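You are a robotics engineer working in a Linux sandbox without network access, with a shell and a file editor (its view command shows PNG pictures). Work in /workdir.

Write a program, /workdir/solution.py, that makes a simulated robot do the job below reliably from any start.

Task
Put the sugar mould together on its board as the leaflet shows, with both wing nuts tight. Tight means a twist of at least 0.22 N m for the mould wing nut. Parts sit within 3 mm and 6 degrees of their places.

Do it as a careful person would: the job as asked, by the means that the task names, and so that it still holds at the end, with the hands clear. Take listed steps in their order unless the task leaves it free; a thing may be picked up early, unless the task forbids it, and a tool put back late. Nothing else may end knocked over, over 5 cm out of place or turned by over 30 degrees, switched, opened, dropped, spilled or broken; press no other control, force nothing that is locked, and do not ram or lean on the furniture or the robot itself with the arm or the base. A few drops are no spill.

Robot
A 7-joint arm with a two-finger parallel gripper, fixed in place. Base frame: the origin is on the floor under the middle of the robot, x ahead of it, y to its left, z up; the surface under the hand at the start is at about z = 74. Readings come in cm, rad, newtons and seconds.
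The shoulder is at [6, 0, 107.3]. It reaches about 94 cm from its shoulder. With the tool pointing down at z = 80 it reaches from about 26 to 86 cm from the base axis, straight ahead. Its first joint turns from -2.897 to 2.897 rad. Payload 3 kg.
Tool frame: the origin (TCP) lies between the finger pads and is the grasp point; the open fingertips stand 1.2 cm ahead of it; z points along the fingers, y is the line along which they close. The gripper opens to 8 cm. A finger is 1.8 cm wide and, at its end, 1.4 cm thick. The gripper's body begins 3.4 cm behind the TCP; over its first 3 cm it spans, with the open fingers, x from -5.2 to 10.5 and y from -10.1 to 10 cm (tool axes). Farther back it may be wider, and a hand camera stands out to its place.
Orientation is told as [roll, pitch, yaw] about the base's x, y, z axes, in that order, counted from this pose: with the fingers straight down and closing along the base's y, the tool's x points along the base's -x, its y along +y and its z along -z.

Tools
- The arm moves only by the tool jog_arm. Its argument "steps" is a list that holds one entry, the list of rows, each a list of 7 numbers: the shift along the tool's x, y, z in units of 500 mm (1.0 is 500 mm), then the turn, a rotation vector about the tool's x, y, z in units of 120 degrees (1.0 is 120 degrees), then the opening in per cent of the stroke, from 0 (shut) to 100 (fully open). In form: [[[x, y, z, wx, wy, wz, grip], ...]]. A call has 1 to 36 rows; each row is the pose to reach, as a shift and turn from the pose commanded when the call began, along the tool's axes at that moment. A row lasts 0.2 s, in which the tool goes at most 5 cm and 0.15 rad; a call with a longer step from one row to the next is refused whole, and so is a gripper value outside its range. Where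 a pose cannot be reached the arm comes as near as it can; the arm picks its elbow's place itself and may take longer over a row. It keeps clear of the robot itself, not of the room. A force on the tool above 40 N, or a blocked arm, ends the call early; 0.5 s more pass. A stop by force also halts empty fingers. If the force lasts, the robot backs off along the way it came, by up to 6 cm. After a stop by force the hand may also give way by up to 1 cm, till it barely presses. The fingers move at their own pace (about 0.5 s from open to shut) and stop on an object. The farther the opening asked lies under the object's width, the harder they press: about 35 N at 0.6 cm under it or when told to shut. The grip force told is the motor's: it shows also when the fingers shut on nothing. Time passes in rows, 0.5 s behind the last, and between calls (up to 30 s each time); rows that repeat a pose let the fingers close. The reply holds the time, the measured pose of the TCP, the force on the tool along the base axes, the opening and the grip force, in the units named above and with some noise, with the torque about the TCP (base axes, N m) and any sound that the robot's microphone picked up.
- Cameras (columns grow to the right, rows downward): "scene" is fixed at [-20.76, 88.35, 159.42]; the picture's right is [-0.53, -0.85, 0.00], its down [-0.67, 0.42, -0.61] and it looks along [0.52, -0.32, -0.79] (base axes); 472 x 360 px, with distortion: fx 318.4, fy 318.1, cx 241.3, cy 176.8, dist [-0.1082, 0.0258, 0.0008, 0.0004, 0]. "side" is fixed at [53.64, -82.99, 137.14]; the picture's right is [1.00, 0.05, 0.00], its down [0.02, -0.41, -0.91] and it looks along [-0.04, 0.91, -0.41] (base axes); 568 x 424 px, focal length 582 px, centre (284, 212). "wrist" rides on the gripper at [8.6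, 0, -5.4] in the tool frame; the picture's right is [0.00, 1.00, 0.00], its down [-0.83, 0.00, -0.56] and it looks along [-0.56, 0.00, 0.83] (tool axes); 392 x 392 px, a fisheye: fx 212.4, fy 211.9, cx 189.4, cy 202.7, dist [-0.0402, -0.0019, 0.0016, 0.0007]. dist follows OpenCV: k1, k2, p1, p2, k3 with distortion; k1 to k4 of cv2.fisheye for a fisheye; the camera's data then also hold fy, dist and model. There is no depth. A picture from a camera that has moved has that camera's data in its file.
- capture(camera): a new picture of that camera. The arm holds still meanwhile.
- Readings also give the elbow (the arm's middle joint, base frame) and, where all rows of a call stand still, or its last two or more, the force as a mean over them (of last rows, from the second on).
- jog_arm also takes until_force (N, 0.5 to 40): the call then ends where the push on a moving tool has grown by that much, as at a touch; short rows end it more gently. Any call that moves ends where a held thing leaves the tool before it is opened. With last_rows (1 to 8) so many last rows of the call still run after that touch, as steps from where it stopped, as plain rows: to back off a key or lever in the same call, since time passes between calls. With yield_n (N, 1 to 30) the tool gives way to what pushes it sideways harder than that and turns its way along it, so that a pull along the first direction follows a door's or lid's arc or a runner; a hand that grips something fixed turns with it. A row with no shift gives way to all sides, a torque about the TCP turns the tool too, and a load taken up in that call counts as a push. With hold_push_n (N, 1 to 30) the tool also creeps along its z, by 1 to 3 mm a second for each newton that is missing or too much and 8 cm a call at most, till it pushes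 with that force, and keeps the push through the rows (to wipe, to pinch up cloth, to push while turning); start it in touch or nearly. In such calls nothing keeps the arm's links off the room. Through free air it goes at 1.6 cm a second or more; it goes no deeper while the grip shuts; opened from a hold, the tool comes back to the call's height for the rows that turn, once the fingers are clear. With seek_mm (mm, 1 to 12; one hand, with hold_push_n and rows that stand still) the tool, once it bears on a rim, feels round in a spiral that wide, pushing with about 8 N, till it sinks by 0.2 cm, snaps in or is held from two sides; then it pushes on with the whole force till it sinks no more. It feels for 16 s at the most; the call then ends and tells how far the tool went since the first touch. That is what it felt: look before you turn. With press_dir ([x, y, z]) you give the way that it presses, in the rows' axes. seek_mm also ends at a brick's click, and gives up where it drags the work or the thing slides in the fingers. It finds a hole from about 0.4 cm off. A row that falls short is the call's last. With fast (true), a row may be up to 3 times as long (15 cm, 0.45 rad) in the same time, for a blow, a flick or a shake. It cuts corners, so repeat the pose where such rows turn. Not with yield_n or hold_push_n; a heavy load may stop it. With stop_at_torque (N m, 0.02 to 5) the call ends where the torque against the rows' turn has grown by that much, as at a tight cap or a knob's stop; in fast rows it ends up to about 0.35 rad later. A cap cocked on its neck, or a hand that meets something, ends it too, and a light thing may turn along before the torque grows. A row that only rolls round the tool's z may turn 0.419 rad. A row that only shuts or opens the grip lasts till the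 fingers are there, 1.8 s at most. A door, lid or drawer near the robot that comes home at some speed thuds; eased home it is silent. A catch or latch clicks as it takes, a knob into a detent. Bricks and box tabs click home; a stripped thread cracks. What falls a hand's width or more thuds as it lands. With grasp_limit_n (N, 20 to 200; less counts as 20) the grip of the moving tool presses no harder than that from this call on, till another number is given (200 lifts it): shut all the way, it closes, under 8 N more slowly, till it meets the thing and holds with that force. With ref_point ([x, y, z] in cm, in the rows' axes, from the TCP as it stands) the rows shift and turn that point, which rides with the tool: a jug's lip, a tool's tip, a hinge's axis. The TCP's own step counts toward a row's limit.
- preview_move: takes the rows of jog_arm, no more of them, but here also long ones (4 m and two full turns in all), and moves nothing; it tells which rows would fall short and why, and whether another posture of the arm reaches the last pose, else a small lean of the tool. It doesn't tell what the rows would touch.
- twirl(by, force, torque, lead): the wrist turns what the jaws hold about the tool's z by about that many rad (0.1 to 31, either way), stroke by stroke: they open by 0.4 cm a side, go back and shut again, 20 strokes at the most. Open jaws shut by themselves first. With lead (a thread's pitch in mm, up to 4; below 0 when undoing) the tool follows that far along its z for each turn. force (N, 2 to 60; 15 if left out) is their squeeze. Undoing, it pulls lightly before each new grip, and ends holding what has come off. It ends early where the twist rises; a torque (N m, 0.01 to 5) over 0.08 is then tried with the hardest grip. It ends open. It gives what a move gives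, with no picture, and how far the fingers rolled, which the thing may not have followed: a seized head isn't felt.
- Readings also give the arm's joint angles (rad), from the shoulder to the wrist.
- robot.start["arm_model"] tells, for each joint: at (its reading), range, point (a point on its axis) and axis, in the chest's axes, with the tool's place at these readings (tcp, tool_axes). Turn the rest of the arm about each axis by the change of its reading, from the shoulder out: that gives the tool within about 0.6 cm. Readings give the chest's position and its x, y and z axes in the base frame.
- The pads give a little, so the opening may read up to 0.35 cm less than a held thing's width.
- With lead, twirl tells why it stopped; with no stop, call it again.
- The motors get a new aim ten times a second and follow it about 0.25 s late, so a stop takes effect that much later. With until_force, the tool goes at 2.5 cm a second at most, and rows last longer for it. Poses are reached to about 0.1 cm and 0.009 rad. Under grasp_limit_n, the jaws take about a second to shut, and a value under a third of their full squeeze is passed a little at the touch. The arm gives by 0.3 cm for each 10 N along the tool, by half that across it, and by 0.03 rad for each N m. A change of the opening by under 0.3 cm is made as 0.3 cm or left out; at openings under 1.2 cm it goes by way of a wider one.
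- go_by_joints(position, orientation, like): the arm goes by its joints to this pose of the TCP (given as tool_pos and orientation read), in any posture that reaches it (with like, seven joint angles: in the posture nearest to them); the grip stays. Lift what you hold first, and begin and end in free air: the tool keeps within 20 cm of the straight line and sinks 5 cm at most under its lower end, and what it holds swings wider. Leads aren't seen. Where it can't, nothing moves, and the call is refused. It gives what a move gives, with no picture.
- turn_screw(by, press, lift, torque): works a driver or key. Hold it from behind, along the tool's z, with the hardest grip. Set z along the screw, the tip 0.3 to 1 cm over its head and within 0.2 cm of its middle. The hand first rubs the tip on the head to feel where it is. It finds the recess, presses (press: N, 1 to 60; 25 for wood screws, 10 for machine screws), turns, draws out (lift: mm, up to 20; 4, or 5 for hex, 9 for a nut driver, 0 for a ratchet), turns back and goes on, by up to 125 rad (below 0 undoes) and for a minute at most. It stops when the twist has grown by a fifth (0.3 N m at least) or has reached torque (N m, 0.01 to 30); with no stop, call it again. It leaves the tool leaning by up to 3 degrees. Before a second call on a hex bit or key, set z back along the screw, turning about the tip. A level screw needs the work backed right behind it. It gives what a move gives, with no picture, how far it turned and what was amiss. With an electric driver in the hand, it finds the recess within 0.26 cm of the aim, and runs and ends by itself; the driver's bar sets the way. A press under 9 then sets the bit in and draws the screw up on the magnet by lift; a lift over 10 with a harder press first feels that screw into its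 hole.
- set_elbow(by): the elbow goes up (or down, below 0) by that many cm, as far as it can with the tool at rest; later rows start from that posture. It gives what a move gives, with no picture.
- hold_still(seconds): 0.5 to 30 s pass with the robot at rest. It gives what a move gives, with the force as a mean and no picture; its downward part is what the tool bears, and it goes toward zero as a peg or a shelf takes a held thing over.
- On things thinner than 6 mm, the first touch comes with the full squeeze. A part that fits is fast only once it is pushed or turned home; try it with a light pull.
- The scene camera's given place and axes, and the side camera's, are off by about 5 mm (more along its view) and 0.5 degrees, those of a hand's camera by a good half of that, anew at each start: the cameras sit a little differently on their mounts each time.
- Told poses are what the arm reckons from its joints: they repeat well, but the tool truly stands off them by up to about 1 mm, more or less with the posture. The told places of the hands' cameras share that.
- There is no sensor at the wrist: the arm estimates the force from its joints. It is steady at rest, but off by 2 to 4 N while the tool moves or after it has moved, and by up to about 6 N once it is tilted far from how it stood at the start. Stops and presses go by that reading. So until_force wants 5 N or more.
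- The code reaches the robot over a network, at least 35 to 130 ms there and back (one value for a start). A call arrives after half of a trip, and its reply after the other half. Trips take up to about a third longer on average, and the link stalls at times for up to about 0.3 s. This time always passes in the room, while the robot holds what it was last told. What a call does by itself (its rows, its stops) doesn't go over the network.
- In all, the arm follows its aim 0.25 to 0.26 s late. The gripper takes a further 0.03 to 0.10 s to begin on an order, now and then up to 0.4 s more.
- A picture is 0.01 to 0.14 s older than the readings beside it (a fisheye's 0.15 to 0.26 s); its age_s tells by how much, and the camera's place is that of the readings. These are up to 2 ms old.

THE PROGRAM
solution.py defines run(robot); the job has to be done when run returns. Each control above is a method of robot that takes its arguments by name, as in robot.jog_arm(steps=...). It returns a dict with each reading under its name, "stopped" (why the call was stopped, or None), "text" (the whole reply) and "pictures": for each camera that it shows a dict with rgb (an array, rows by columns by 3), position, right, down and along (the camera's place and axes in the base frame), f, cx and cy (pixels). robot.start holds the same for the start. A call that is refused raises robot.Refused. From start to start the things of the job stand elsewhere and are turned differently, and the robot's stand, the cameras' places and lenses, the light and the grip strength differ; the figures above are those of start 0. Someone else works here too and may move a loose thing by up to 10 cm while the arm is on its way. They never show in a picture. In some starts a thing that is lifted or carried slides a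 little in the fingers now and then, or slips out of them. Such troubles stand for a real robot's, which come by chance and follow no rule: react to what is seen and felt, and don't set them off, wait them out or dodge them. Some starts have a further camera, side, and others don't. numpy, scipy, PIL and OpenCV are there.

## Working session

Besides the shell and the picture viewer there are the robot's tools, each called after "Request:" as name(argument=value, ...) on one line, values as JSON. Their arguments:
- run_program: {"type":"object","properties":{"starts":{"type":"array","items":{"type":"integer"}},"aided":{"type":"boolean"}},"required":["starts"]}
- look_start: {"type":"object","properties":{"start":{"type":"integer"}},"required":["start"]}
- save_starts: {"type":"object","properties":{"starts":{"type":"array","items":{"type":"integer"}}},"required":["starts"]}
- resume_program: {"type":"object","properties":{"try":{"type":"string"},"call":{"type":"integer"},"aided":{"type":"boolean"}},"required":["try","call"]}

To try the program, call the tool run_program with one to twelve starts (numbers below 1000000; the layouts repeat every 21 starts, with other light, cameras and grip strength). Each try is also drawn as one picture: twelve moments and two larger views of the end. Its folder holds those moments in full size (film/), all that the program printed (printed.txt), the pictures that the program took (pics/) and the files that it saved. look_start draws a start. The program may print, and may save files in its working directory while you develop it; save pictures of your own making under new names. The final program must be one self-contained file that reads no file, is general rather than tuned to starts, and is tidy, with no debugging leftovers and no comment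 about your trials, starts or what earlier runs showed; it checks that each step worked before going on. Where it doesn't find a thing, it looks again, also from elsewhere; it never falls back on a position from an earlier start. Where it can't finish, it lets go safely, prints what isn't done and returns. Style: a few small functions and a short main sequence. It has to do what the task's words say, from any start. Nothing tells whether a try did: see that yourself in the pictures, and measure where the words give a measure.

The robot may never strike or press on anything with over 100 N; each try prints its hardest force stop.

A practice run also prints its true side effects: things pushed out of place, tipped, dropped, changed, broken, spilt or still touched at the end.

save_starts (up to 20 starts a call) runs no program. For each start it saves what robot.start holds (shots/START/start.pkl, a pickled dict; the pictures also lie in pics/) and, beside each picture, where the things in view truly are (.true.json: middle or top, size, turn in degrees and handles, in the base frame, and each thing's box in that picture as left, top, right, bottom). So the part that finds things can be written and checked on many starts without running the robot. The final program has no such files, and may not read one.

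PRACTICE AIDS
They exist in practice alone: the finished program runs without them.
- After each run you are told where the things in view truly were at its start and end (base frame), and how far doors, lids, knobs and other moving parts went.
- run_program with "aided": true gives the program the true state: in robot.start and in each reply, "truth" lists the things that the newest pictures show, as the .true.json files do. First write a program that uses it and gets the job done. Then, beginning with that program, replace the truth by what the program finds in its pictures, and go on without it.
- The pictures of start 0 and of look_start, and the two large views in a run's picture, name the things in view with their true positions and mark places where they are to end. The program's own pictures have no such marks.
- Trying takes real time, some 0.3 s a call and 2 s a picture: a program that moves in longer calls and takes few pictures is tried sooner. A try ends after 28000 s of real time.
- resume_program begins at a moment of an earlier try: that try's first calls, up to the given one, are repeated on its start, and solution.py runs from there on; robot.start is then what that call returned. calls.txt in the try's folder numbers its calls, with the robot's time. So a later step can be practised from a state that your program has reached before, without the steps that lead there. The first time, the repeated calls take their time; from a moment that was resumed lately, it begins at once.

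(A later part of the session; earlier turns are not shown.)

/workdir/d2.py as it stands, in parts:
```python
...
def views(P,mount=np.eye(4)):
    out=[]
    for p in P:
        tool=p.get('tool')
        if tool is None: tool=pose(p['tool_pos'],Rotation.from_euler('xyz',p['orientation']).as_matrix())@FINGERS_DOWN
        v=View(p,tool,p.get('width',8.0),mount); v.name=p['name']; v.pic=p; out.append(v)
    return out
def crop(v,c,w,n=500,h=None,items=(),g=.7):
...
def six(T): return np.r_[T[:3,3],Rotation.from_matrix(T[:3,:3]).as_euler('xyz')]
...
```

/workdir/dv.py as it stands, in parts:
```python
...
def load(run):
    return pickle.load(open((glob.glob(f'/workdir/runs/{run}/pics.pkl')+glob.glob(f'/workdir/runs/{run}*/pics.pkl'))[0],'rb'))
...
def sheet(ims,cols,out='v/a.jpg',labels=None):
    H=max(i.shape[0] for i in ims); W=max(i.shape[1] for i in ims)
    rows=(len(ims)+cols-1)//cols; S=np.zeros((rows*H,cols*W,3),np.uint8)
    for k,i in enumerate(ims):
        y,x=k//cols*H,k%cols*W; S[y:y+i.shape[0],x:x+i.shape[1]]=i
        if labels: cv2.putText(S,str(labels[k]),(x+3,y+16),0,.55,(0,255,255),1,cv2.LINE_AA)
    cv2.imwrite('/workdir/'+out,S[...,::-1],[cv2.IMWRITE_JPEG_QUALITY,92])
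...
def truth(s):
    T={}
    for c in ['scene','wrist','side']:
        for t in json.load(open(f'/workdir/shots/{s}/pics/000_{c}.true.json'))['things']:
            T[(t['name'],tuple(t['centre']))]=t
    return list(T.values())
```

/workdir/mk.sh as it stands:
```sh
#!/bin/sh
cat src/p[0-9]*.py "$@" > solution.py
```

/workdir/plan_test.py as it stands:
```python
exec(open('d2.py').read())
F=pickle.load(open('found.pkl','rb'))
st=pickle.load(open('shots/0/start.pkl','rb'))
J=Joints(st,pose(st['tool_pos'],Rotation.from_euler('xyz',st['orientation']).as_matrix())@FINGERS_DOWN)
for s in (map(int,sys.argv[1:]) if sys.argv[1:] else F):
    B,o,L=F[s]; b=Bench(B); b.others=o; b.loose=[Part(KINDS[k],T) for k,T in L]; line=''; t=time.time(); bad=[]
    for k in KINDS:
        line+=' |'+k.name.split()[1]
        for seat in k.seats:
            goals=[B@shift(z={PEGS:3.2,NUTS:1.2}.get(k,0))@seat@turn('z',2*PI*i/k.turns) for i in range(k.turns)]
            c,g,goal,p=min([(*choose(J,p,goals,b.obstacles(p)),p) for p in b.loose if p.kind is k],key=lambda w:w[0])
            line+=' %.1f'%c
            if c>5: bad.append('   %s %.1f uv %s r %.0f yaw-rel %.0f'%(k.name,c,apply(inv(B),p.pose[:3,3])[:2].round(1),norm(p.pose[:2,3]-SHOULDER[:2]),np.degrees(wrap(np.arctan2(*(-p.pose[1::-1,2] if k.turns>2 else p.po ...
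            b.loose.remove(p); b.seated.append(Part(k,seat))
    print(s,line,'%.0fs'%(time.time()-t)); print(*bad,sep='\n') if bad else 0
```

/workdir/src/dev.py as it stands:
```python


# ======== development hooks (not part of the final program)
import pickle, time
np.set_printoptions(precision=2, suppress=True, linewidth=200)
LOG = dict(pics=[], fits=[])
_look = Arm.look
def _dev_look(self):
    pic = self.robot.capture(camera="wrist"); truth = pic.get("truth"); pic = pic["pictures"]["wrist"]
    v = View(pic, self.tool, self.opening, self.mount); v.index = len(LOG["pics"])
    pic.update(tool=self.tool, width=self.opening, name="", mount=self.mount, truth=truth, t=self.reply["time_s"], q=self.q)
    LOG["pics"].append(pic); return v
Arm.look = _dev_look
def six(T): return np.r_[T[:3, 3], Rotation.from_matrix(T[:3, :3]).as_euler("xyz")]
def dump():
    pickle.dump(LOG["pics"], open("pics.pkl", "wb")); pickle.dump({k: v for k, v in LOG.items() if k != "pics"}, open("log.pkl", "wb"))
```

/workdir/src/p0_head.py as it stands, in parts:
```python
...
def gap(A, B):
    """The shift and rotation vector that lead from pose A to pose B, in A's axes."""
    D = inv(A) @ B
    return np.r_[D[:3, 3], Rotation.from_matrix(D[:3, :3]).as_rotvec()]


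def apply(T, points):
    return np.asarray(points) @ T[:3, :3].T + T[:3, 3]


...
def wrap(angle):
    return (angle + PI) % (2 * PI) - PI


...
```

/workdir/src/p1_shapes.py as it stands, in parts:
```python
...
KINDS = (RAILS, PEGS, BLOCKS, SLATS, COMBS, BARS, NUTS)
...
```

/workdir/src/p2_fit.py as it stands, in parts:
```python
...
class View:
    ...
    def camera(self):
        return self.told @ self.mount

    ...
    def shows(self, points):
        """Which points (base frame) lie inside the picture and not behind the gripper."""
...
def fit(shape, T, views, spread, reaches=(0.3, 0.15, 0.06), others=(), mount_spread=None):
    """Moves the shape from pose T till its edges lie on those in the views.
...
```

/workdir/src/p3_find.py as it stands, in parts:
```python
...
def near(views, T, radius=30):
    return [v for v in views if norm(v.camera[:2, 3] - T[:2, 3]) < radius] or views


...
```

Request:
run_program(starts=[3,4,5,6,9,11,13,14,15,19])

```text
start 3: the program ran to its end; ended at 71 s after 35 calls; force stops 0; side effects: none; picture: runs/009_start3/film.png
truly, at the start (base frame, cm): side rail middle [22.3, 63.7, 75.6], turned -137.0 degrees; end block middle [62.4, 35.6, 75.4], turned -39.0 degrees; long comb middle [5.0, 76.6, 75.8], turned 63.0 degrees; red clamp bar middle [15.1, 41.8, 75.0], turned 46.0 degrees; side rail middle [16.0, 69.7, 75.6], turned 47.0 degrees; end block middle [77.5, 34.5, 75.4], turned -137.0 degrees; long comb middle [8.6, 74.8, 75.8], turned 63.0 degrees; red clamp bar middle [29.0, 24.4, 75.0], turned 46.0 degrees; cross slat middle [65.5, -3.4, 75.4], turned -129.0 degrees; cross slat middle [49.3, 16.1, 75.8], turned -45.0 degrees; cross slat middle [61.6, 27.4, 75.4], turned -43.0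 degrees; cross slat middle [54.9, 10.4, 75.8], turned -45.0 degrees; cross slat middle [68.5, 8.2, 75.4], turned -137.0 degrees; yellow locking peg middle [72.5, 14.0, 74.7], turned 134.0 degrees; yellow locking peg middle [70.3, 28.4, 74.7], turned -155.0 degrees; yellow locking peg middle [50.0, 26.3, 74.7], turned -88.0 degrees
truly, at the end (base frame, cm): side rail middle [22.3, 63.7, 75.6], turned -137.0 degrees; end block middle [62.4, 35.6, 75.4], turned -39.0 degrees; long comb middle [5.0, 76.6, 75.8], turned 63.0 degrees; red clamp bar middle [15.1, 41.8, 75.0], turned 46.0 degrees; side rail middle [16.0, 69.7, 75.6], turned 47.0 degrees; end block middle [77.5, 34.5, 75.4], turned -137.0 degrees; long comb middle [8.6, 74.8, 75.8], turned 63.0 degrees; red clamp bar middle [29.0, 24.4, 75.0], turned 46.0 degrees; cross slat middle [65.5, -3.4, 75.4], turned -129.0 degrees; cross slat middle [49.3, 16.1, 75.8], turned -45.0 degrees; cross slat middle [61.6, 27.4, 75.4], turned -43.0 degrees; cross slat middle [54.9, 10.4, 75.8], turned -45.0 degrees; cross slat middle [68.5, 8.2, 75.4], turned -137.0 degrees; yellow locking peg middle [72.5, 14.0, 74.7], turned 134.0 degrees; yellow locking peg middle [70.3, 28.4, 74.7], turned -155.0 degrees; yellow locking peg middle [50.0, 26.3, 74.7], turned -88.0 degrees
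19 17 0.6786329 0.6230031948881789

start 4: the program ran to its end; ended at 67 s after 35 calls; force stops 0; side effects: none; picture: runs/009_start4/film.png
truly, at the start (base frame, cm): side rail middle [15.4, 66.8, 75.6], turned 45.0 degrees; end block middle [52.4, 38.3, 75.4], turned -42.0 degrees; long comb middle [3.5, 77.8, 75.8], turned 52.0 degrees; red clamp bar middle [11.6, 43.3, 75.0], turned 41.0 degrees; side rail middle [12.3, 70.4, 75.6], turned 42.0 degrees; end block middle [80.0, 23.1, 75.4], turned -32.0 degrees; long comb middle [-5.6, 81.5, 75.4], turned -153.0 degrees; red clamp bar middle [28.7, 27.3, 75.0], turned 47.0 degrees; cross slat middle [42.8, 20.8, 75.8], turned -50.0 degrees; cross slat middle [59.5, 31.1, 75.4], turned -40.0 degrees; cross slat middle [47.9, 14.6, 75.8], turned -50.0 degrees; cross slat middle [50.4, 11.6, 75.8], turned -50.0 degrees; cross slat middle [62.1, 2.9, 75.4], turned 87.0 degrees; yellow locking peg middle [51.1, 30.0, 74.7], turned -63.0 degrees; yellow locking peg middle [48.4, 57.3, 74.7], turned 137.0 degrees; yellow locking peg middle [40.9, 26.9, 74.7], turned -128.0 degrees
truly, at the end (base frame, cm): side rail middle [15.4, 66.8, 75.6], turned 45.0 degrees; end block middle [52.4, 38.3, 75.4], turned -42.0 degrees; long comb middle [3.5, 77.8, 75.8], turned 52.0 degrees; red clamp bar middle [11.6, 43.3, 75.0], turned 41.0 degrees; side rail middle [12.3, 70.4, 75.6], turned 42.0 degrees; end block middle [80.0, 23.1, 75.4], turned -32.0 degrees; long comb middle [-5.6, 81.5, 75.4], turned -153.0 degrees; red clamp bar middle [28.7, 27.3, 75.0], turned 47.0 degrees; cross slat middle [42.8, 20.8, 75.8], turned -50.0 degrees; cross slat middle [59.5, 31.1, 75.4], turned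 -40.0 degrees; cross slat middle [47.9, 14.6, 75.8], turned -50.0 degrees; cross slat middle [50.4, 11.6, 75.8], turned -50.0 degrees; cross slat middle [62.1, 2.9, 75.4], turned 87.0 degrees; yellow locking peg middle [51.1, 30.0, 74.7], turned -63.0 degrees; yellow locking peg middle [48.4, 57.3, 74.7], turned 137.0 degrees; yellow locking peg middle [40.9, 26.9, 74.7], turned -128.0 degrees
19 17 0.5610041 0.6792828685258964

start 5: the simulator could not run this start; take another

start 6: the program ran to its end; ended at 65 s after 35 calls; force stops 0; side effects: none; picture: runs/009_start6/film.png
truly, at the start (base frame, cm): side rail middle [6.6, 60.8, 75.6], turned 45.0 degrees; end block middle [48.4, 34.6, 75.4], turned -29.0 degrees; long comb middle [5.3, 81.8, 75.8], turned 32.0 degrees; red clamp bar middle [7.0, 41.3, 75.0], turned 44.0 degrees; side rail middle [4.7, 64.6, 75.6], turned 45.0 degrees; end block middle [68.4, 43.3, 75.4], turned 47.0 degrees; long comb middle [-10.4, 80.7, 75.4], turned 29.0 degrees; red clamp bar middle [26.4, 24.7, 75.0], turned -147.0 degrees; cross slat middle [39.4, 18.9, 75.8], turned -45.0 degrees; cross slat middle [42.2, 16.1, 75.8], turned -45.0 degrees; cross slat middle [65.7, 32.2, 75.4], turned -125.0 degrees; cross slat middle [43.1, 1.1, 75.4], turned 42.0 degrees; cross slat middle [50.7, 7.6, 75.8], turned -45.0 degrees; yellow locking peg middle [61.1, 29.7, 74.7], turned 65.0 degrees; yellow locking peg middle [73.0, 21.2, 74.7], turned 44.0 degrees; yellow locking peg middle [69.3, 15.1, 74.7], turned -26.0 degrees
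truly, at the end (base frame, cm): side rail middle [6.6, 60.8, 75.6], turned 45.0 degrees; end block middle [48.4, 34.6, 75.4], turned -29.0 degrees; long comb middle [5.3, 81.8, 75.8], turned 32.0 degrees; red clamp bar middle [7.0, 41.3, 75.0], turned 44.0 degrees; side rail middle [4.7, 64.6, 75.6], turned 45.0 degrees; end block middle [68.4, 43.3, 75.4], turned 47.0 degrees; long comb middle [-10.4, 80.7, 75.4], turned 29.0 degrees; red clamp bar middle [26.4, 24.7, 75.0], turned -147.0 degrees; cross slat middle [39.4, 18.9, 75.8], turned -45.0 degrees; cross slat middle [42.2, 16.1, 75.8], turned -45.0 degrees; cross slat middle [65.7, 32.2, 75.4], turned -125.0 degrees; cross slat middle [43.1, 1.1, 75.4], turned 42.0 degrees; cross slat middle [50.7, 7.6, 75.8], turned -45.0 degrees; yellow locking peg middle [61.1, 29.7, 74.7], turned 65.0 degrees; yellow locking peg middle [73.0, 21.2, 74.7], turned 44.0 degrees; yellow locking peg middle [69.3, 15.1, 74.7], turned -26.0 degrees
19 17 0.652194 0.49522292993630573

start 9: the program ran to its end; ended at 67 s after 35 calls; force stops 0; side effects: none; picture: runs/009_start9/film.png
truly, at the start (base frame, cm): side rail middle [16.0, 54.7, 75.6], turned 41.0 degrees; end block middle [56.4, 27.3, 75.4], turned -58.0 degrees; long comb middle [4.0, 63.4, 75.8], turned 44.0 degrees; red clamp bar middle [15.7, 32.9, 75.0], turned 40.0 degrees; side rail middle [12.2, 58.7, 75.6], turned 43.0 degrees; end block middle [71.0, 28.6, 75.4], turned 135.0 degrees; long comb middle [5.2, 75.7, 75.4], turned 30.0 degrees; red clamp bar middle [32.6, 19.0, 75.0], turned 45.0 degrees; cross slat middle [47.9, -4.5, 75.4], turned -131.0 degrees; cross slat middle [81.8, 8.9, 75.4], turned -144.0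 degrees; cross slat middle [51.9, 8.1, 75.8], turned -46.0 degrees; cross slat middle [54.7, 5.2, 75.8], turned -46.0 degrees; cross slat middle [58.1, -7.6, 75.4], turned -129.0 degrees; yellow locking peg middle [71.9, 1.3, 74.7], turned 22.0 degrees; yellow locking peg middle [70.4, 40.7, 74.7], turned -52.0 degrees; yellow locking peg middle [65.3, -2.6, 74.7], turned -108.0 degrees
truly, at the end (base frame, cm): side rail middle [16.0, 54.7, 75.6], turned 41.0 degrees; end block middle [56.4, 27.3, 75.4], turned -58.0 degrees; long comb middle [4.0, 63.4, 75.8], turned 44.0 degrees; red clamp bar middle [15.7, 32.9, 75.0], turned 40.0 degrees; side rail middle [12.2, 58.7, 75.6], turned 43.0 degrees; end block middle [71.0, 28.6, 75.4], turned 135.0 degrees; long comb middle [5.2, 75.7, 75.4], turned 30.0 degrees; red clamp bar middle [32.6, 19.0, 75.0], turned 45.0 degrees; cross slat middle [47.9, -4.5, 75.4], turned -131.0 degrees; cross slat middle [81.8, 8.9, 75.4], turned -144.0 degrees; cross slat middle [51.9, 8.1, 75.8], turned -46.0 degrees; cross slat middle [54.7, 5.2, 75.8], turned -46.0 degrees; cross slat middle [58.1, -7.6, 75.4], turned -129.0 degrees; yellow locking peg middle [71.9, 1.3, 74.7], turned 22.0 degrees; yellow locking peg middle [70.4, 40.7, 74.7], turned -52.0 degrees; yellow locking peg middle [65.3, -2.6, 74.7], turned -108.0 degrees
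19 17 0.61835647 0.43529411764705883

start 11: the program ran to its end; ended at 70 s after 35 calls; force stops 0; side effects: none; picture: runs/009_start11/film.png
truly, at the start (base frame, cm): side rail middle [10.3, 56.3, 75.6], turned -131.0 degrees; end block middle [53.8, 46.8, 75.4], turned -53.0 degrees; long comb middle [-3.9, 67.4, 75.8], turned 63.0 degrees; red clamp bar middle [11.3, 35.6, 75.0], turned 49.0 degrees; side rail middle [6.9, 60.8, 75.6], turned 42.0 degrees; end block middle [55.0, 28.4, 75.4], turned -26.0 degrees; long comb middle [-0.3, 65.5, 75.8], turned 63.0 degrees; red clamp bar middle [29.5, 21.6, 75.0], turned 49.0 degrees; cross slat middle [33.5, 9.1, 75.4], turned 48.0 degrees; cross slat middle [58.0, 3.2, 75.4], turned 137.0 degrees; cross slat middle [48.6, 9.7, 75.8], turned -45.0 degrees; cross slat middle [64.5, 38.6, 75.4], turned 85.0 degrees; cross slat middle [61.2, -5.0, 75.4], turned 116.0 degrees; yellow locking peg middle [79.5, 30.2, 74.7], turned -88.0 degrees; yellow locking peg middle [74.7, 7.7, 74.7], turned -48.0 degrees; yellow locking peg middle [80.4, 14.4, 74.7], turned 86.0 degrees
truly, at the end (base frame, cm): side rail middle [10.3, 56.3, 75.6], turned -131.0 degrees; end block middle [53.8, 46.8, 75.4], turned -53.0 degrees; long comb middle [-3.9, 67.4, 75.8], turned 63.0 degrees; red clamp bar middle [11.3, 35.6, 75.0], turned 49.0 degrees; side rail middle [6.9, 60.8, 75.6], turned 42.0 degrees; end block middle [55.0, 28.4, 75.4], turned -26.0 degrees; long comb middle [-0.3, 65.5, 75.8], turned 63.0 degrees; red clamp bar middle [29.5, 21.6, 75.0], turned 49.0 degrees; cross slat middle [33.5, 9.1, 75.4], turned 48.0 degrees; cross slat middle [58.0, 3.2, 75.4], turned 137.0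 degrees; cross slat middle [48.6, 9.7, 75.8], turned -45.0 degrees; cross slat middle [64.5, 38.6, 75.4], turned 85.0 degrees; cross slat middle [61.2, -5.0, 75.4], turned 116.0 degrees; yellow locking peg middle [79.5, 30.2, 74.7], turned -88.0 degrees; yellow locking peg middle [74.7, 7.7, 74.7], turned -48.0 degrees; yellow locking peg middle [80.4, 14.4, 74.7], turned 86.0 degrees
19 17 0.6306816 0.5567715458276333

start 13: the program ran to its end; ended at 68 s after 35 calls; force stops 0; side effects: none; picture: runs/009_start13/film.png
truly, at the start (base frame, cm): side rail middle [23.7, 64.6, 75.6], turned -142.0 degrees; end block middle [78.3, 33.8, 75.4], turned 125.0 degrees; long comb middle [4.0, 70.4, 75.8], turned 45.0 degrees; red clamp bar middle [24.2, 32.9, 75.0], turned 59.0 degrees; side rail middle [13.9, 64.8, 75.6], turned 42.0 degrees; end block middle [77.8, 15.2, 75.4], turned 0.0 degrees; long comb middle [-4.8, 74.2, 75.4], turned 24.0 degrees; red clamp bar middle [42.8, 22.4, 75.0], turned -45.0 degrees; cross slat middle [46.5, 18.9, 75.8], turned -45.0 degrees; cross slat middle [49.3, 16.1, 75.8], turned -45.0 degrees; cross slat middle [52.1, 13.2, 75.8], turned -45.0 degrees; cross slat middle [54.9, 10.4, 75.8], turned -45.0 degrees; cross slat middle [67.4, -1.4, 75.4], turned 55.0 degrees; yellow locking peg middle [43.7, 7.0, 74.7], turned 47.0 degrees; yellow locking peg middle [49.2, 57.5, 74.7], turned 176.0 degrees; yellow locking peg middle [60.7, 35.6, 74.7], turned 13.0 degrees
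truly, at the end (base frame, cm): side rail middle [23.7, 64.6, 75.6], turned -142.0 degrees; end block middle [78.3, 33.8, 75.4], turned 125.0 degrees; long comb middle [4.0, 70.4, 75.8], turned 45.0 degrees; red clamp bar middle [24.2, 32.9, 75.0], turned 59.0 degrees; side rail middle [13.9, 64.8, 75.6], turned 42.0 degrees; end block middle [77.8, 15.2, 75.4], turned 0.0 degrees; long comb middle [-4.8, 74.2, 75.4], turned 24.0 degrees; red clamp bar middle [42.8, 22.4, 75.0], turned -45.0 degrees; cross slat middle [46.5, 18.9, 75.8], turned -45.0 degrees; cross slat middle [49.3, 16.1, 75.8], turned -45.0 degrees; cross slat middle [52.1, 13.2, 75.8], turned -45.0 degrees; cross slat middle [54.9, 10.4, 75.8], turned -45.0 degrees; cross slat middle [67.4, -1.4, 75.4], turned 55.0 degrees; yellow locking peg middle [43.7, 7.0, 74.7], turned 47.0 degrees; yellow locking peg middle [49.2, 57.5, 74.7], turned 176.0 degrees; yellow locking peg middle [60.7, 35.6, 74.7], turned 13.0 degrees
19 17 0.6756135 0.6924110141034251

start 14: the program ran to its end; ended at 68 s after 35 calls; force stops 0; side effects: none; picture: runs/009_start14/film.png
truly, at the start (base frame, cm): side rail middle [10.3, 63.7, 75.6], turned 42.0 degrees; end block middle [55.3, 42.1, 75.4], turned -41.0 degrees; long comb middle [2.4, 79.9, 75.8], turned 38.0 degrees; red clamp bar middle [12.3, 44.0, 75.0], turned 32.0 degrees; side rail middle [7.0, 68.7, 75.6], turned 46.0 degrees; end block middle [64.8, 3.5, 75.4], turned -75.0 degrees; long comb middle [4.9, 76.7, 75.8], turned 38.0 degrees; red clamp bar middle [29.3, 29.3, 75.0], turned 38.0 degrees; cross slat middle [43.2, 23.9, 75.8], turned -42.0 degrees; cross slat middle [46.1, 21.3, 75.8], turned -42.0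 degrees; cross slat middle [32.0, 18.7, 75.4], turned -131.0 degrees; cross slat middle [52.1, 15.9, 75.8], turned -42.0 degrees; cross slat middle [59.5, 10.2, 75.4], turned -44.0 degrees; yellow locking peg middle [69.3, 38.4, 74.7], turned 166.0 degrees; yellow locking peg middle [74.1, 24.6, 74.7], turned 53.0 degrees; yellow locking peg middle [79.5, 25.9, 74.7], turned -137.0 degrees
truly, at the end (base frame, cm): side rail middle [10.3, 63.7, 75.6], turned 42.0 degrees; end block middle [55.3, 42.1, 75.4], turned -41.0 degrees; long comb middle [2.4, 79.9, 75.8], turned 38.0 degrees; red clamp bar middle [12.3, 44.0, 75.0], turned 32.0 degrees; side rail middle [7.0, 68.7, 75.6], turned 46.0 degrees; end block middle [64.8, 3.5, 75.4], turned -75.0 degrees; long comb middle [4.9, 76.7, 75.8], turned 38.0 degrees; red clamp bar middle [29.3, 29.3, 75.0], turned 38.0 degrees; cross slat middle [43.2, 23.9, 75.8], turned -42.0 degrees; cross slat middle [46.1, 21.3, 75.8], turned -42.0 degrees; cross slat middle [32.0, 18.7, 75.4], turned -131.0 degrees; cross slat middle [52.1, 15.9, 75.8], turned -42.0 degrees; cross slat middle [59.5, 10.2, 75.4], turned -44.0 degrees; yellow locking peg middle [69.3, 38.4, 74.7], turned 166.0 degrees; yellow locking peg middle [74.1, 24.6, 74.7], turned 53.0 degrees; yellow locking peg middle [79.5, 25.9, 74.7], turned -137.0 degrees
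19 17 0.68442327 0.3695652173913043

start 15: the program ran to its end; ended at 64 s after 35 calls; force stops 0; side effects: none; picture: runs/009_start15/film.png
truly, at the start (base frame, cm): side rail middle [14.9, 60.3, 75.6], turned 46.0 degrees; end block middle [57.4, 37.7, 75.4], turned -47.0 degrees; long comb middle [4.6, 71.8, 75.8], turned 45.0 degrees; red clamp bar middle [15.6, 40.7, 75.0], turned 39.0 degrees; side rail middle [12.9, 66.2, 75.6], turned 49.0 degrees; end block middle [60.2, 29.5, 75.4], turned -55.0 degrees; long comb middle [0.1, 79.2, 75.4], turned -151.0 degrees; red clamp bar middle [33.7, 25.1, 75.0], turned 50.0 degrees; cross slat middle [46.5, 18.9, 75.8], turned -45.0 degrees; cross slat middle [49.3, 16.1, 75.8], turned -45.0 degrees; cross slat middle [42.6, 8.9, 75.4], turned -133.0 degrees; cross slat middle [65.9, 8.7, 75.4], turned -136.0 degrees; cross slat middle [79.5, 11.1, 75.4], turned 40.0 degrees; yellow locking peg middle [70.0, 43.6, 74.7], turned -110.0 degrees; yellow locking peg middle [75.0, 24.6, 74.7], turned 31.0 degrees; yellow locking peg middle [78.9, 31.6, 74.7], turned 61.0 degrees
truly, at the end (base frame, cm): side rail middle [14.9, 60.3, 75.6], turned 46.0 degrees; end block middle [57.4, 37.7, 75.4], turned -47.0 degrees; long comb middle [4.6, 71.8, 75.8], turned 45.0 degrees; red clamp bar middle [15.6, 40.7, 75.0], turned 39.0 degrees; side rail middle [12.9, 66.2, 75.6], turned 49.0 degrees; end block middle [60.2, 29.5, 75.4], turned -55.0 degrees; long comb middle [0.1, 79.2, 75.4], turned -151.0 degrees; red clamp bar middle [33.7, 25.1, 75.0], turned 50.0 degrees; cross slat middle [46.5, 18.9, 75.8], turned -45.0 degrees; cross slat middle [49.3, 16.1, 75.8], turned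 -45.0 degrees; cross slat middle [42.6, 8.9, 75.4], turned -133.0 degrees; cross slat middle [65.9, 8.7, 75.4], turned -136.0 degrees; cross slat middle [79.5, 11.1, 75.4], turned 40.0 degrees; yellow locking peg middle [70.0, 43.6, 74.7], turned -110.0 degrees; yellow locking peg middle [75.0, 24.6, 74.7], turned 31.0 degrees; yellow locking peg middle [78.9, 31.6, 74.7], turned 61.0 degrees
19 17 0.70655715 0.5763384005287508

start 19: the program ran to its end; ended at 65 s after 35 calls; force stops 0; side effects: none; picture: runs/009_start19/film.png
truly, at the start (base frame, cm): side rail middle [13.8, 52.9, 75.6], turned 40.0 degrees; end block middle [59.9, 32.7, 75.4], turned -36.0 degrees; long comb middle [10.8, 56.9, 75.4], turned -132.0 degrees; red clamp bar middle [16.5, 33.2, 75.0], turned 40.0 degrees; side rail middle [3.8, 77.7, 75.6], turned -140.0 degrees; end block middle [61.0, 23.1, 75.4], turned -45.0 degrees; long comb middle [13.5, 70.4, 75.8], turned 53.0 degrees; red clamp bar middle [29.4, 15.6, 75.0], turned 49.0 degrees; cross slat middle [45.5, 16.8, 75.4], turned 107.0 degrees; cross slat middle [47.9, 8.8, 75.8], turned -39.0 degrees; cross slat middle [69.8, -5.8, 75.4], turned 44.0 degrees; cross slat middle [54.1, 3.8, 75.8], turned -39.0 degrees; cross slat middle [57.2, 1.3, 75.8], turned -39.0 degrees; yellow locking peg middle [59.6, -9.1, 74.7], turned -144.0 degrees; yellow locking peg middle [73.4, 33.6, 74.7], turned -81.0 degrees; yellow locking peg middle [83.9, 24.2, 74.7], turned 37.0 degrees
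truly, at the end (base frame, cm): side rail middle [13.8, 52.9, 75.6], turned 40.0 degrees; end block middle [59.9, 32.7, 75.4], turned -36.0 degrees; long comb middle [10.8, 56.9, 75.4], turned -132.0 degrees; red clamp bar middle [16.5, 33.2, 75.0], turned 40.0 degrees; side rail middle [3.8, 77.7, 75.6], turned -140.0 degrees; end block middle [61.0, 23.1, 75.4], turned -45.0 degrees; long comb middle [13.5, 70.4, 75.8], turned 53.0 degrees; red clamp bar middle [29.4, 15.6, 75.0], turned 49.0 degrees; cross slat middle [45.5, 16.8, 75.4], turned 107.0 degrees; cross slat middle [47.9, 8.8, 75.8], turned -39.0 degrees; cross slat middle [69.8, -5.8, 75.4], turned 44.0 degrees; cross slat middle [54.1, 3.8, 75.8], turned -39.0 degrees; cross slat middle [57.2, 1.3, 75.8], turned -39.0 degrees; yellow locking peg middle [59.6, -9.1, 74.7], turned -144.0 degrees; yellow locking peg middle [73.4, 33.6, 74.7], turned -81.0 degrees; yellow locking peg middle [83.9, 24.2, 74.7], turned 37.0 degrees
19 17 0.71146965 0.6894904458598726
```

```bash
cd /workdir
cat > /tmp/a.py <<'E'
exec(open('d2.py').read())
F=pickle.load(open('found.pkl','rb')); cal=pickle.load(open('cal.pkl','rb'))
for d in glob.glob('runs/009_start*/log.pkl'):
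    s=int(d.split('start')[1].split('/')[0]); L=pickle.load(open(d,'rb')); F[s]=L['found']; cal[s]=(L['found'][0],L['mount'])
    tr=truth(s); e=[]
    for k,T in F[s][2]:
        sh=KINDS[k].shape; c=apply(T,(sh.low+sh.high)/2); t=min(tr,key=lambda t:norm(c-t['centre']))
        if norm(c-t['centre'])<3:
            e.append(norm(c-t['centre']))
            if k in (0,2): 
                dy=abs(wrap(np.arctan2(T[1,0],T[0,0])-np.radians(t['yaw']+(90 if k==2 else 0)))); e.append(0); print(k,round(dy,2),end=' ')
    print(s,len(e),np.round(max(e),2))
pickle.dump(dict(sorted(F.items())),open('found.pkl','wb')); pickle.dump(cal,open('cal.pkl','wb'))
E
python /tmp/a.py; (python plan_test.py 3 4 6 9 11 >/tmp/o1 & python plan_test.py 13 14 15 19 >/tmp/o2; wait); cat /tmp/o1 /tmp/o2 | grep -v ' |rail'
```

```text
2 3.13 0 0.0 0 0.01 2 3.14 13 20 0.28
2 3.12 2 3.14 0 0.0 0 0.0 3 20 0.23
2 3.14 2 3.14 0 0.0 0 0.01 9 20 0.47
2 3.14 2 3.13 0 0.01 0 0.0 19 20 0.23
2 3.14 2 3.13 0 0.0 0 0.01 15 20 0.7
2 3.13 2 3.14 0 0.0 0 0.0 11 20 0.31
2 3.14 2 3.13 0 0.01 0 0.01 4 20 0.24
2 3.14 2 0.03 0 0.0 0 0.01 6 20 0.72
2 3.13 2 3.14 0 0.01 0 0.01 14 20 0.75
   locking peg inf uv [22.9 -3.7] r 50 yaw-rel -28
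   locking peg inf uv [28.2 28.1] r 82 yaw-rel 100
   wing nut inf uv [52.6 15.2] r 79 yaw-rel -132
   wing nut inf uv [14.9 16.1] r 68 yaw-rel -142
   locking peg inf uv [14.5 18. ] r 70 yaw-rel -141
   clamp bar 5.3 uv [-10.3 -17.8] r 44 yaw-rel -132
   wing nut inf uv [52.6  0.7] r 64 yaw-rel -134
   side rail inf uv [-30.3  -2.6] r 65 yaw-rel -46
   locking peg 7.6 uv [21.1 19.6] r 69 yaw-rel -106
   locking peg inf uv [22.9 25.7] r 75 yaw-rel 8
   clamp bar 6.0 uv [-10.1 -17.2] r 34 yaw-rel 57
   wing nut inf uv [48.6 25.3] r 84 yaw-rel 105
   locking peg inf uv [34.6  0.4] r 53 yaw-rel -137
   wing nut inf uv [21.4 -9.4] r 39 yaw-rel -165
   locking peg inf uv [ 34.3 -20.6] r 39 yaw-rel 126
   locking peg inf uv [ 0.3 20. ] r 73 yaw-rel -149
   wing nut inf uv [17.7 13.9] r 66 yaw-rel -122
   locking peg inf uv [33.5 20.3] r 75 yaw-rel -138
   clamp bar 5.4 uv [-10.4 -16.3] r 44 yaw-rel 41
   locking peg inf uv [41.7 22. ] r 80 yaw-rel 127
   clamp bar 5.7 uv [-10.7 -16.8] r 42 yaw-rel -128
   wing nut inf uv [ 9.8 15.6] r 68 yaw-rel 8
   wing nut inf uv [49.3 19.8] r 81 yaw-rel -78
   locking peg inf uv [51.9 21.6] r 83 yaw-rel -145
   locking peg inf uv [45.5 24.7] r 82 yaw-rel 109
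   clamp bar 6.2 uv [ -9.8 -16.4] r 35 yaw-rel 58
```

```bash
cd /workdir; cat > /tmp/a.py <<'E'
exec(open('d2.py').read())
F=pickle.load(open('found.pkl','rb')); cal=pickle.load(open('cal.pkl','rb')); ims=[]
for s in (6,9,14,15,17):
    B,m=cal[s]; P=load(f'009_start{s}')[7:] if s!=17 else load('007_start17')[:10]; V=views(P,m); print(s,six(B),gap(np.eye(4),m))
    tr=truth(s)
    for k,T in F[s][2]:
        sh=KINDS[k].shape; c=apply(T,(sh.low+sh.high)/2); t=min(tr,key=lambda t:norm(c-t['centre'])); e=(c-t['centre'])@T[:3,:3]
        share=fit(sh,T,near(V,T),[.001]*6,(.08,))[1]
        if .35<norm(e)<3 or share<.55:
            print('  ',KINDS[k].name,e,share,apply(inv(B),c))
            vs=sorted([v for v in V if v.shows(T[None,:3,3])[0]],key=lambda v:norm(v.camera[:3,3]-T[:3,3]))[:2]
            ims+=[crop(v,c,sh.high[0]*2+3,310,items=[(sh,T)]) for v in vs]
sheet(ims[:15],5)
E
python /tmp/a.py
```

```text
6 [27.949 44.868 74.031  0.    -0.001 -0.789] [ 0.024  0.314  0.374 -0.003  0.002 -0.005]
   end block [-0.114  0.712 -0.001] 0.5031847133757962 [29.777 26.894  1.332]
   cross slat [0.083 0.38  0.15 ] 0.50390625 [ 41.808 -19.709   1.491]
9 [35.102 37.826 74.09   0.001 -0.001 -0.784] [ 0.4    0.258 -0.457  0.001  0.     0.003]
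   cross slat [0.255 0.385 0.077] 0.4372549019607843 [ 39.198 -20.562   1.396]
14 [31.493 48.288 73.893 -0.002 -0.002 -0.776] [-0.051 -0.088  0.002  0.003  0.006 -0.007]
   end block [0.04  0.127 0.38 ] 0.6971428571428572 [55.231 -8.761  1.753]
   clamp bar [-0.269 -0.061 -0.041] 0.5386861313868613 [ 12.004 -15.067   1.008]
   locking peg [-0.046  0.019 -0.41 ] 0.5902140672782875 [34.155 19.069  0.752]
   locking peg [ 0.287  0.028 -0.129] 0.522633744855967 [50.067 17.328  0.752]
   long comb [ 0.009 -0.013 -0.751] 0.6086675291073739 [-42.893   2.208   1.251]
   locking peg [-0.261 -0.014  0.033] 0.4835390946502058 [47.066 12.658  0.724]
   long comb [ 0.006  0.028 -0.707] 0.6509853782581055 [-38.851   1.657   1.285]
   clamp bar [-0.278 -0.237 -0.01 ] 0.5201314708299096 [-10.374 -16.336   1.084]
   end block [ 0.533  0.304 -0.083] 0.6064333017975402 [21.672 11.734  1.406]
   wing nut [-2.33  -0.762 -5.778] 0.3695652173913043 [26.727 15.389  0.824]
   side rail [ 0.128 -0.277 -0.193] 0.5121710526315789 [-25.634  -3.724   1.562]
   side rail [ 0.137 -0.235 -0.431] 0.6328200192492781 [-31.548  -2.435   1.335]
   cross slat [-0.359 -0.101  0.   ] 0.49245283018867925 [25.554 -9.575  1.836]
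   cross slat [ 0.272 -0.273  0.126] 0.4266304347826087 [ 21.361 -21.039   1.545]
   wing nut [11.127 -0.865 -0.234] 0.3942161339421613 [27.167  2.751  0.828]
   cross slat [-0.446 -0.202  0.005] 0.5304428044280443 [29.551 -9.484  1.832]
   cross slat [-0.325 -0.118 -0.03 ] 0.5005847953216375 [37.528 -9.021  1.78 ]
15 [35.053 44.831 74.079  0.    -0.    -0.789] [ 0.012 -0.008 -0.454  0.003 -0.    -0.006]
   clamp bar [0.139 0.03  0.69 ] 0.8461538461538461 [ 13.187 -14.817   1.613]
17 [51.455 12.074 74.005 -0.001 -0.002 -1.572] [-0.087 -0.02  -0.2   -0.002 -0.004  0.002]
   cross slat [-0.059  0.413  0.166] 0.5088062622309197 [  5.975 -20.835   1.53 ]
```

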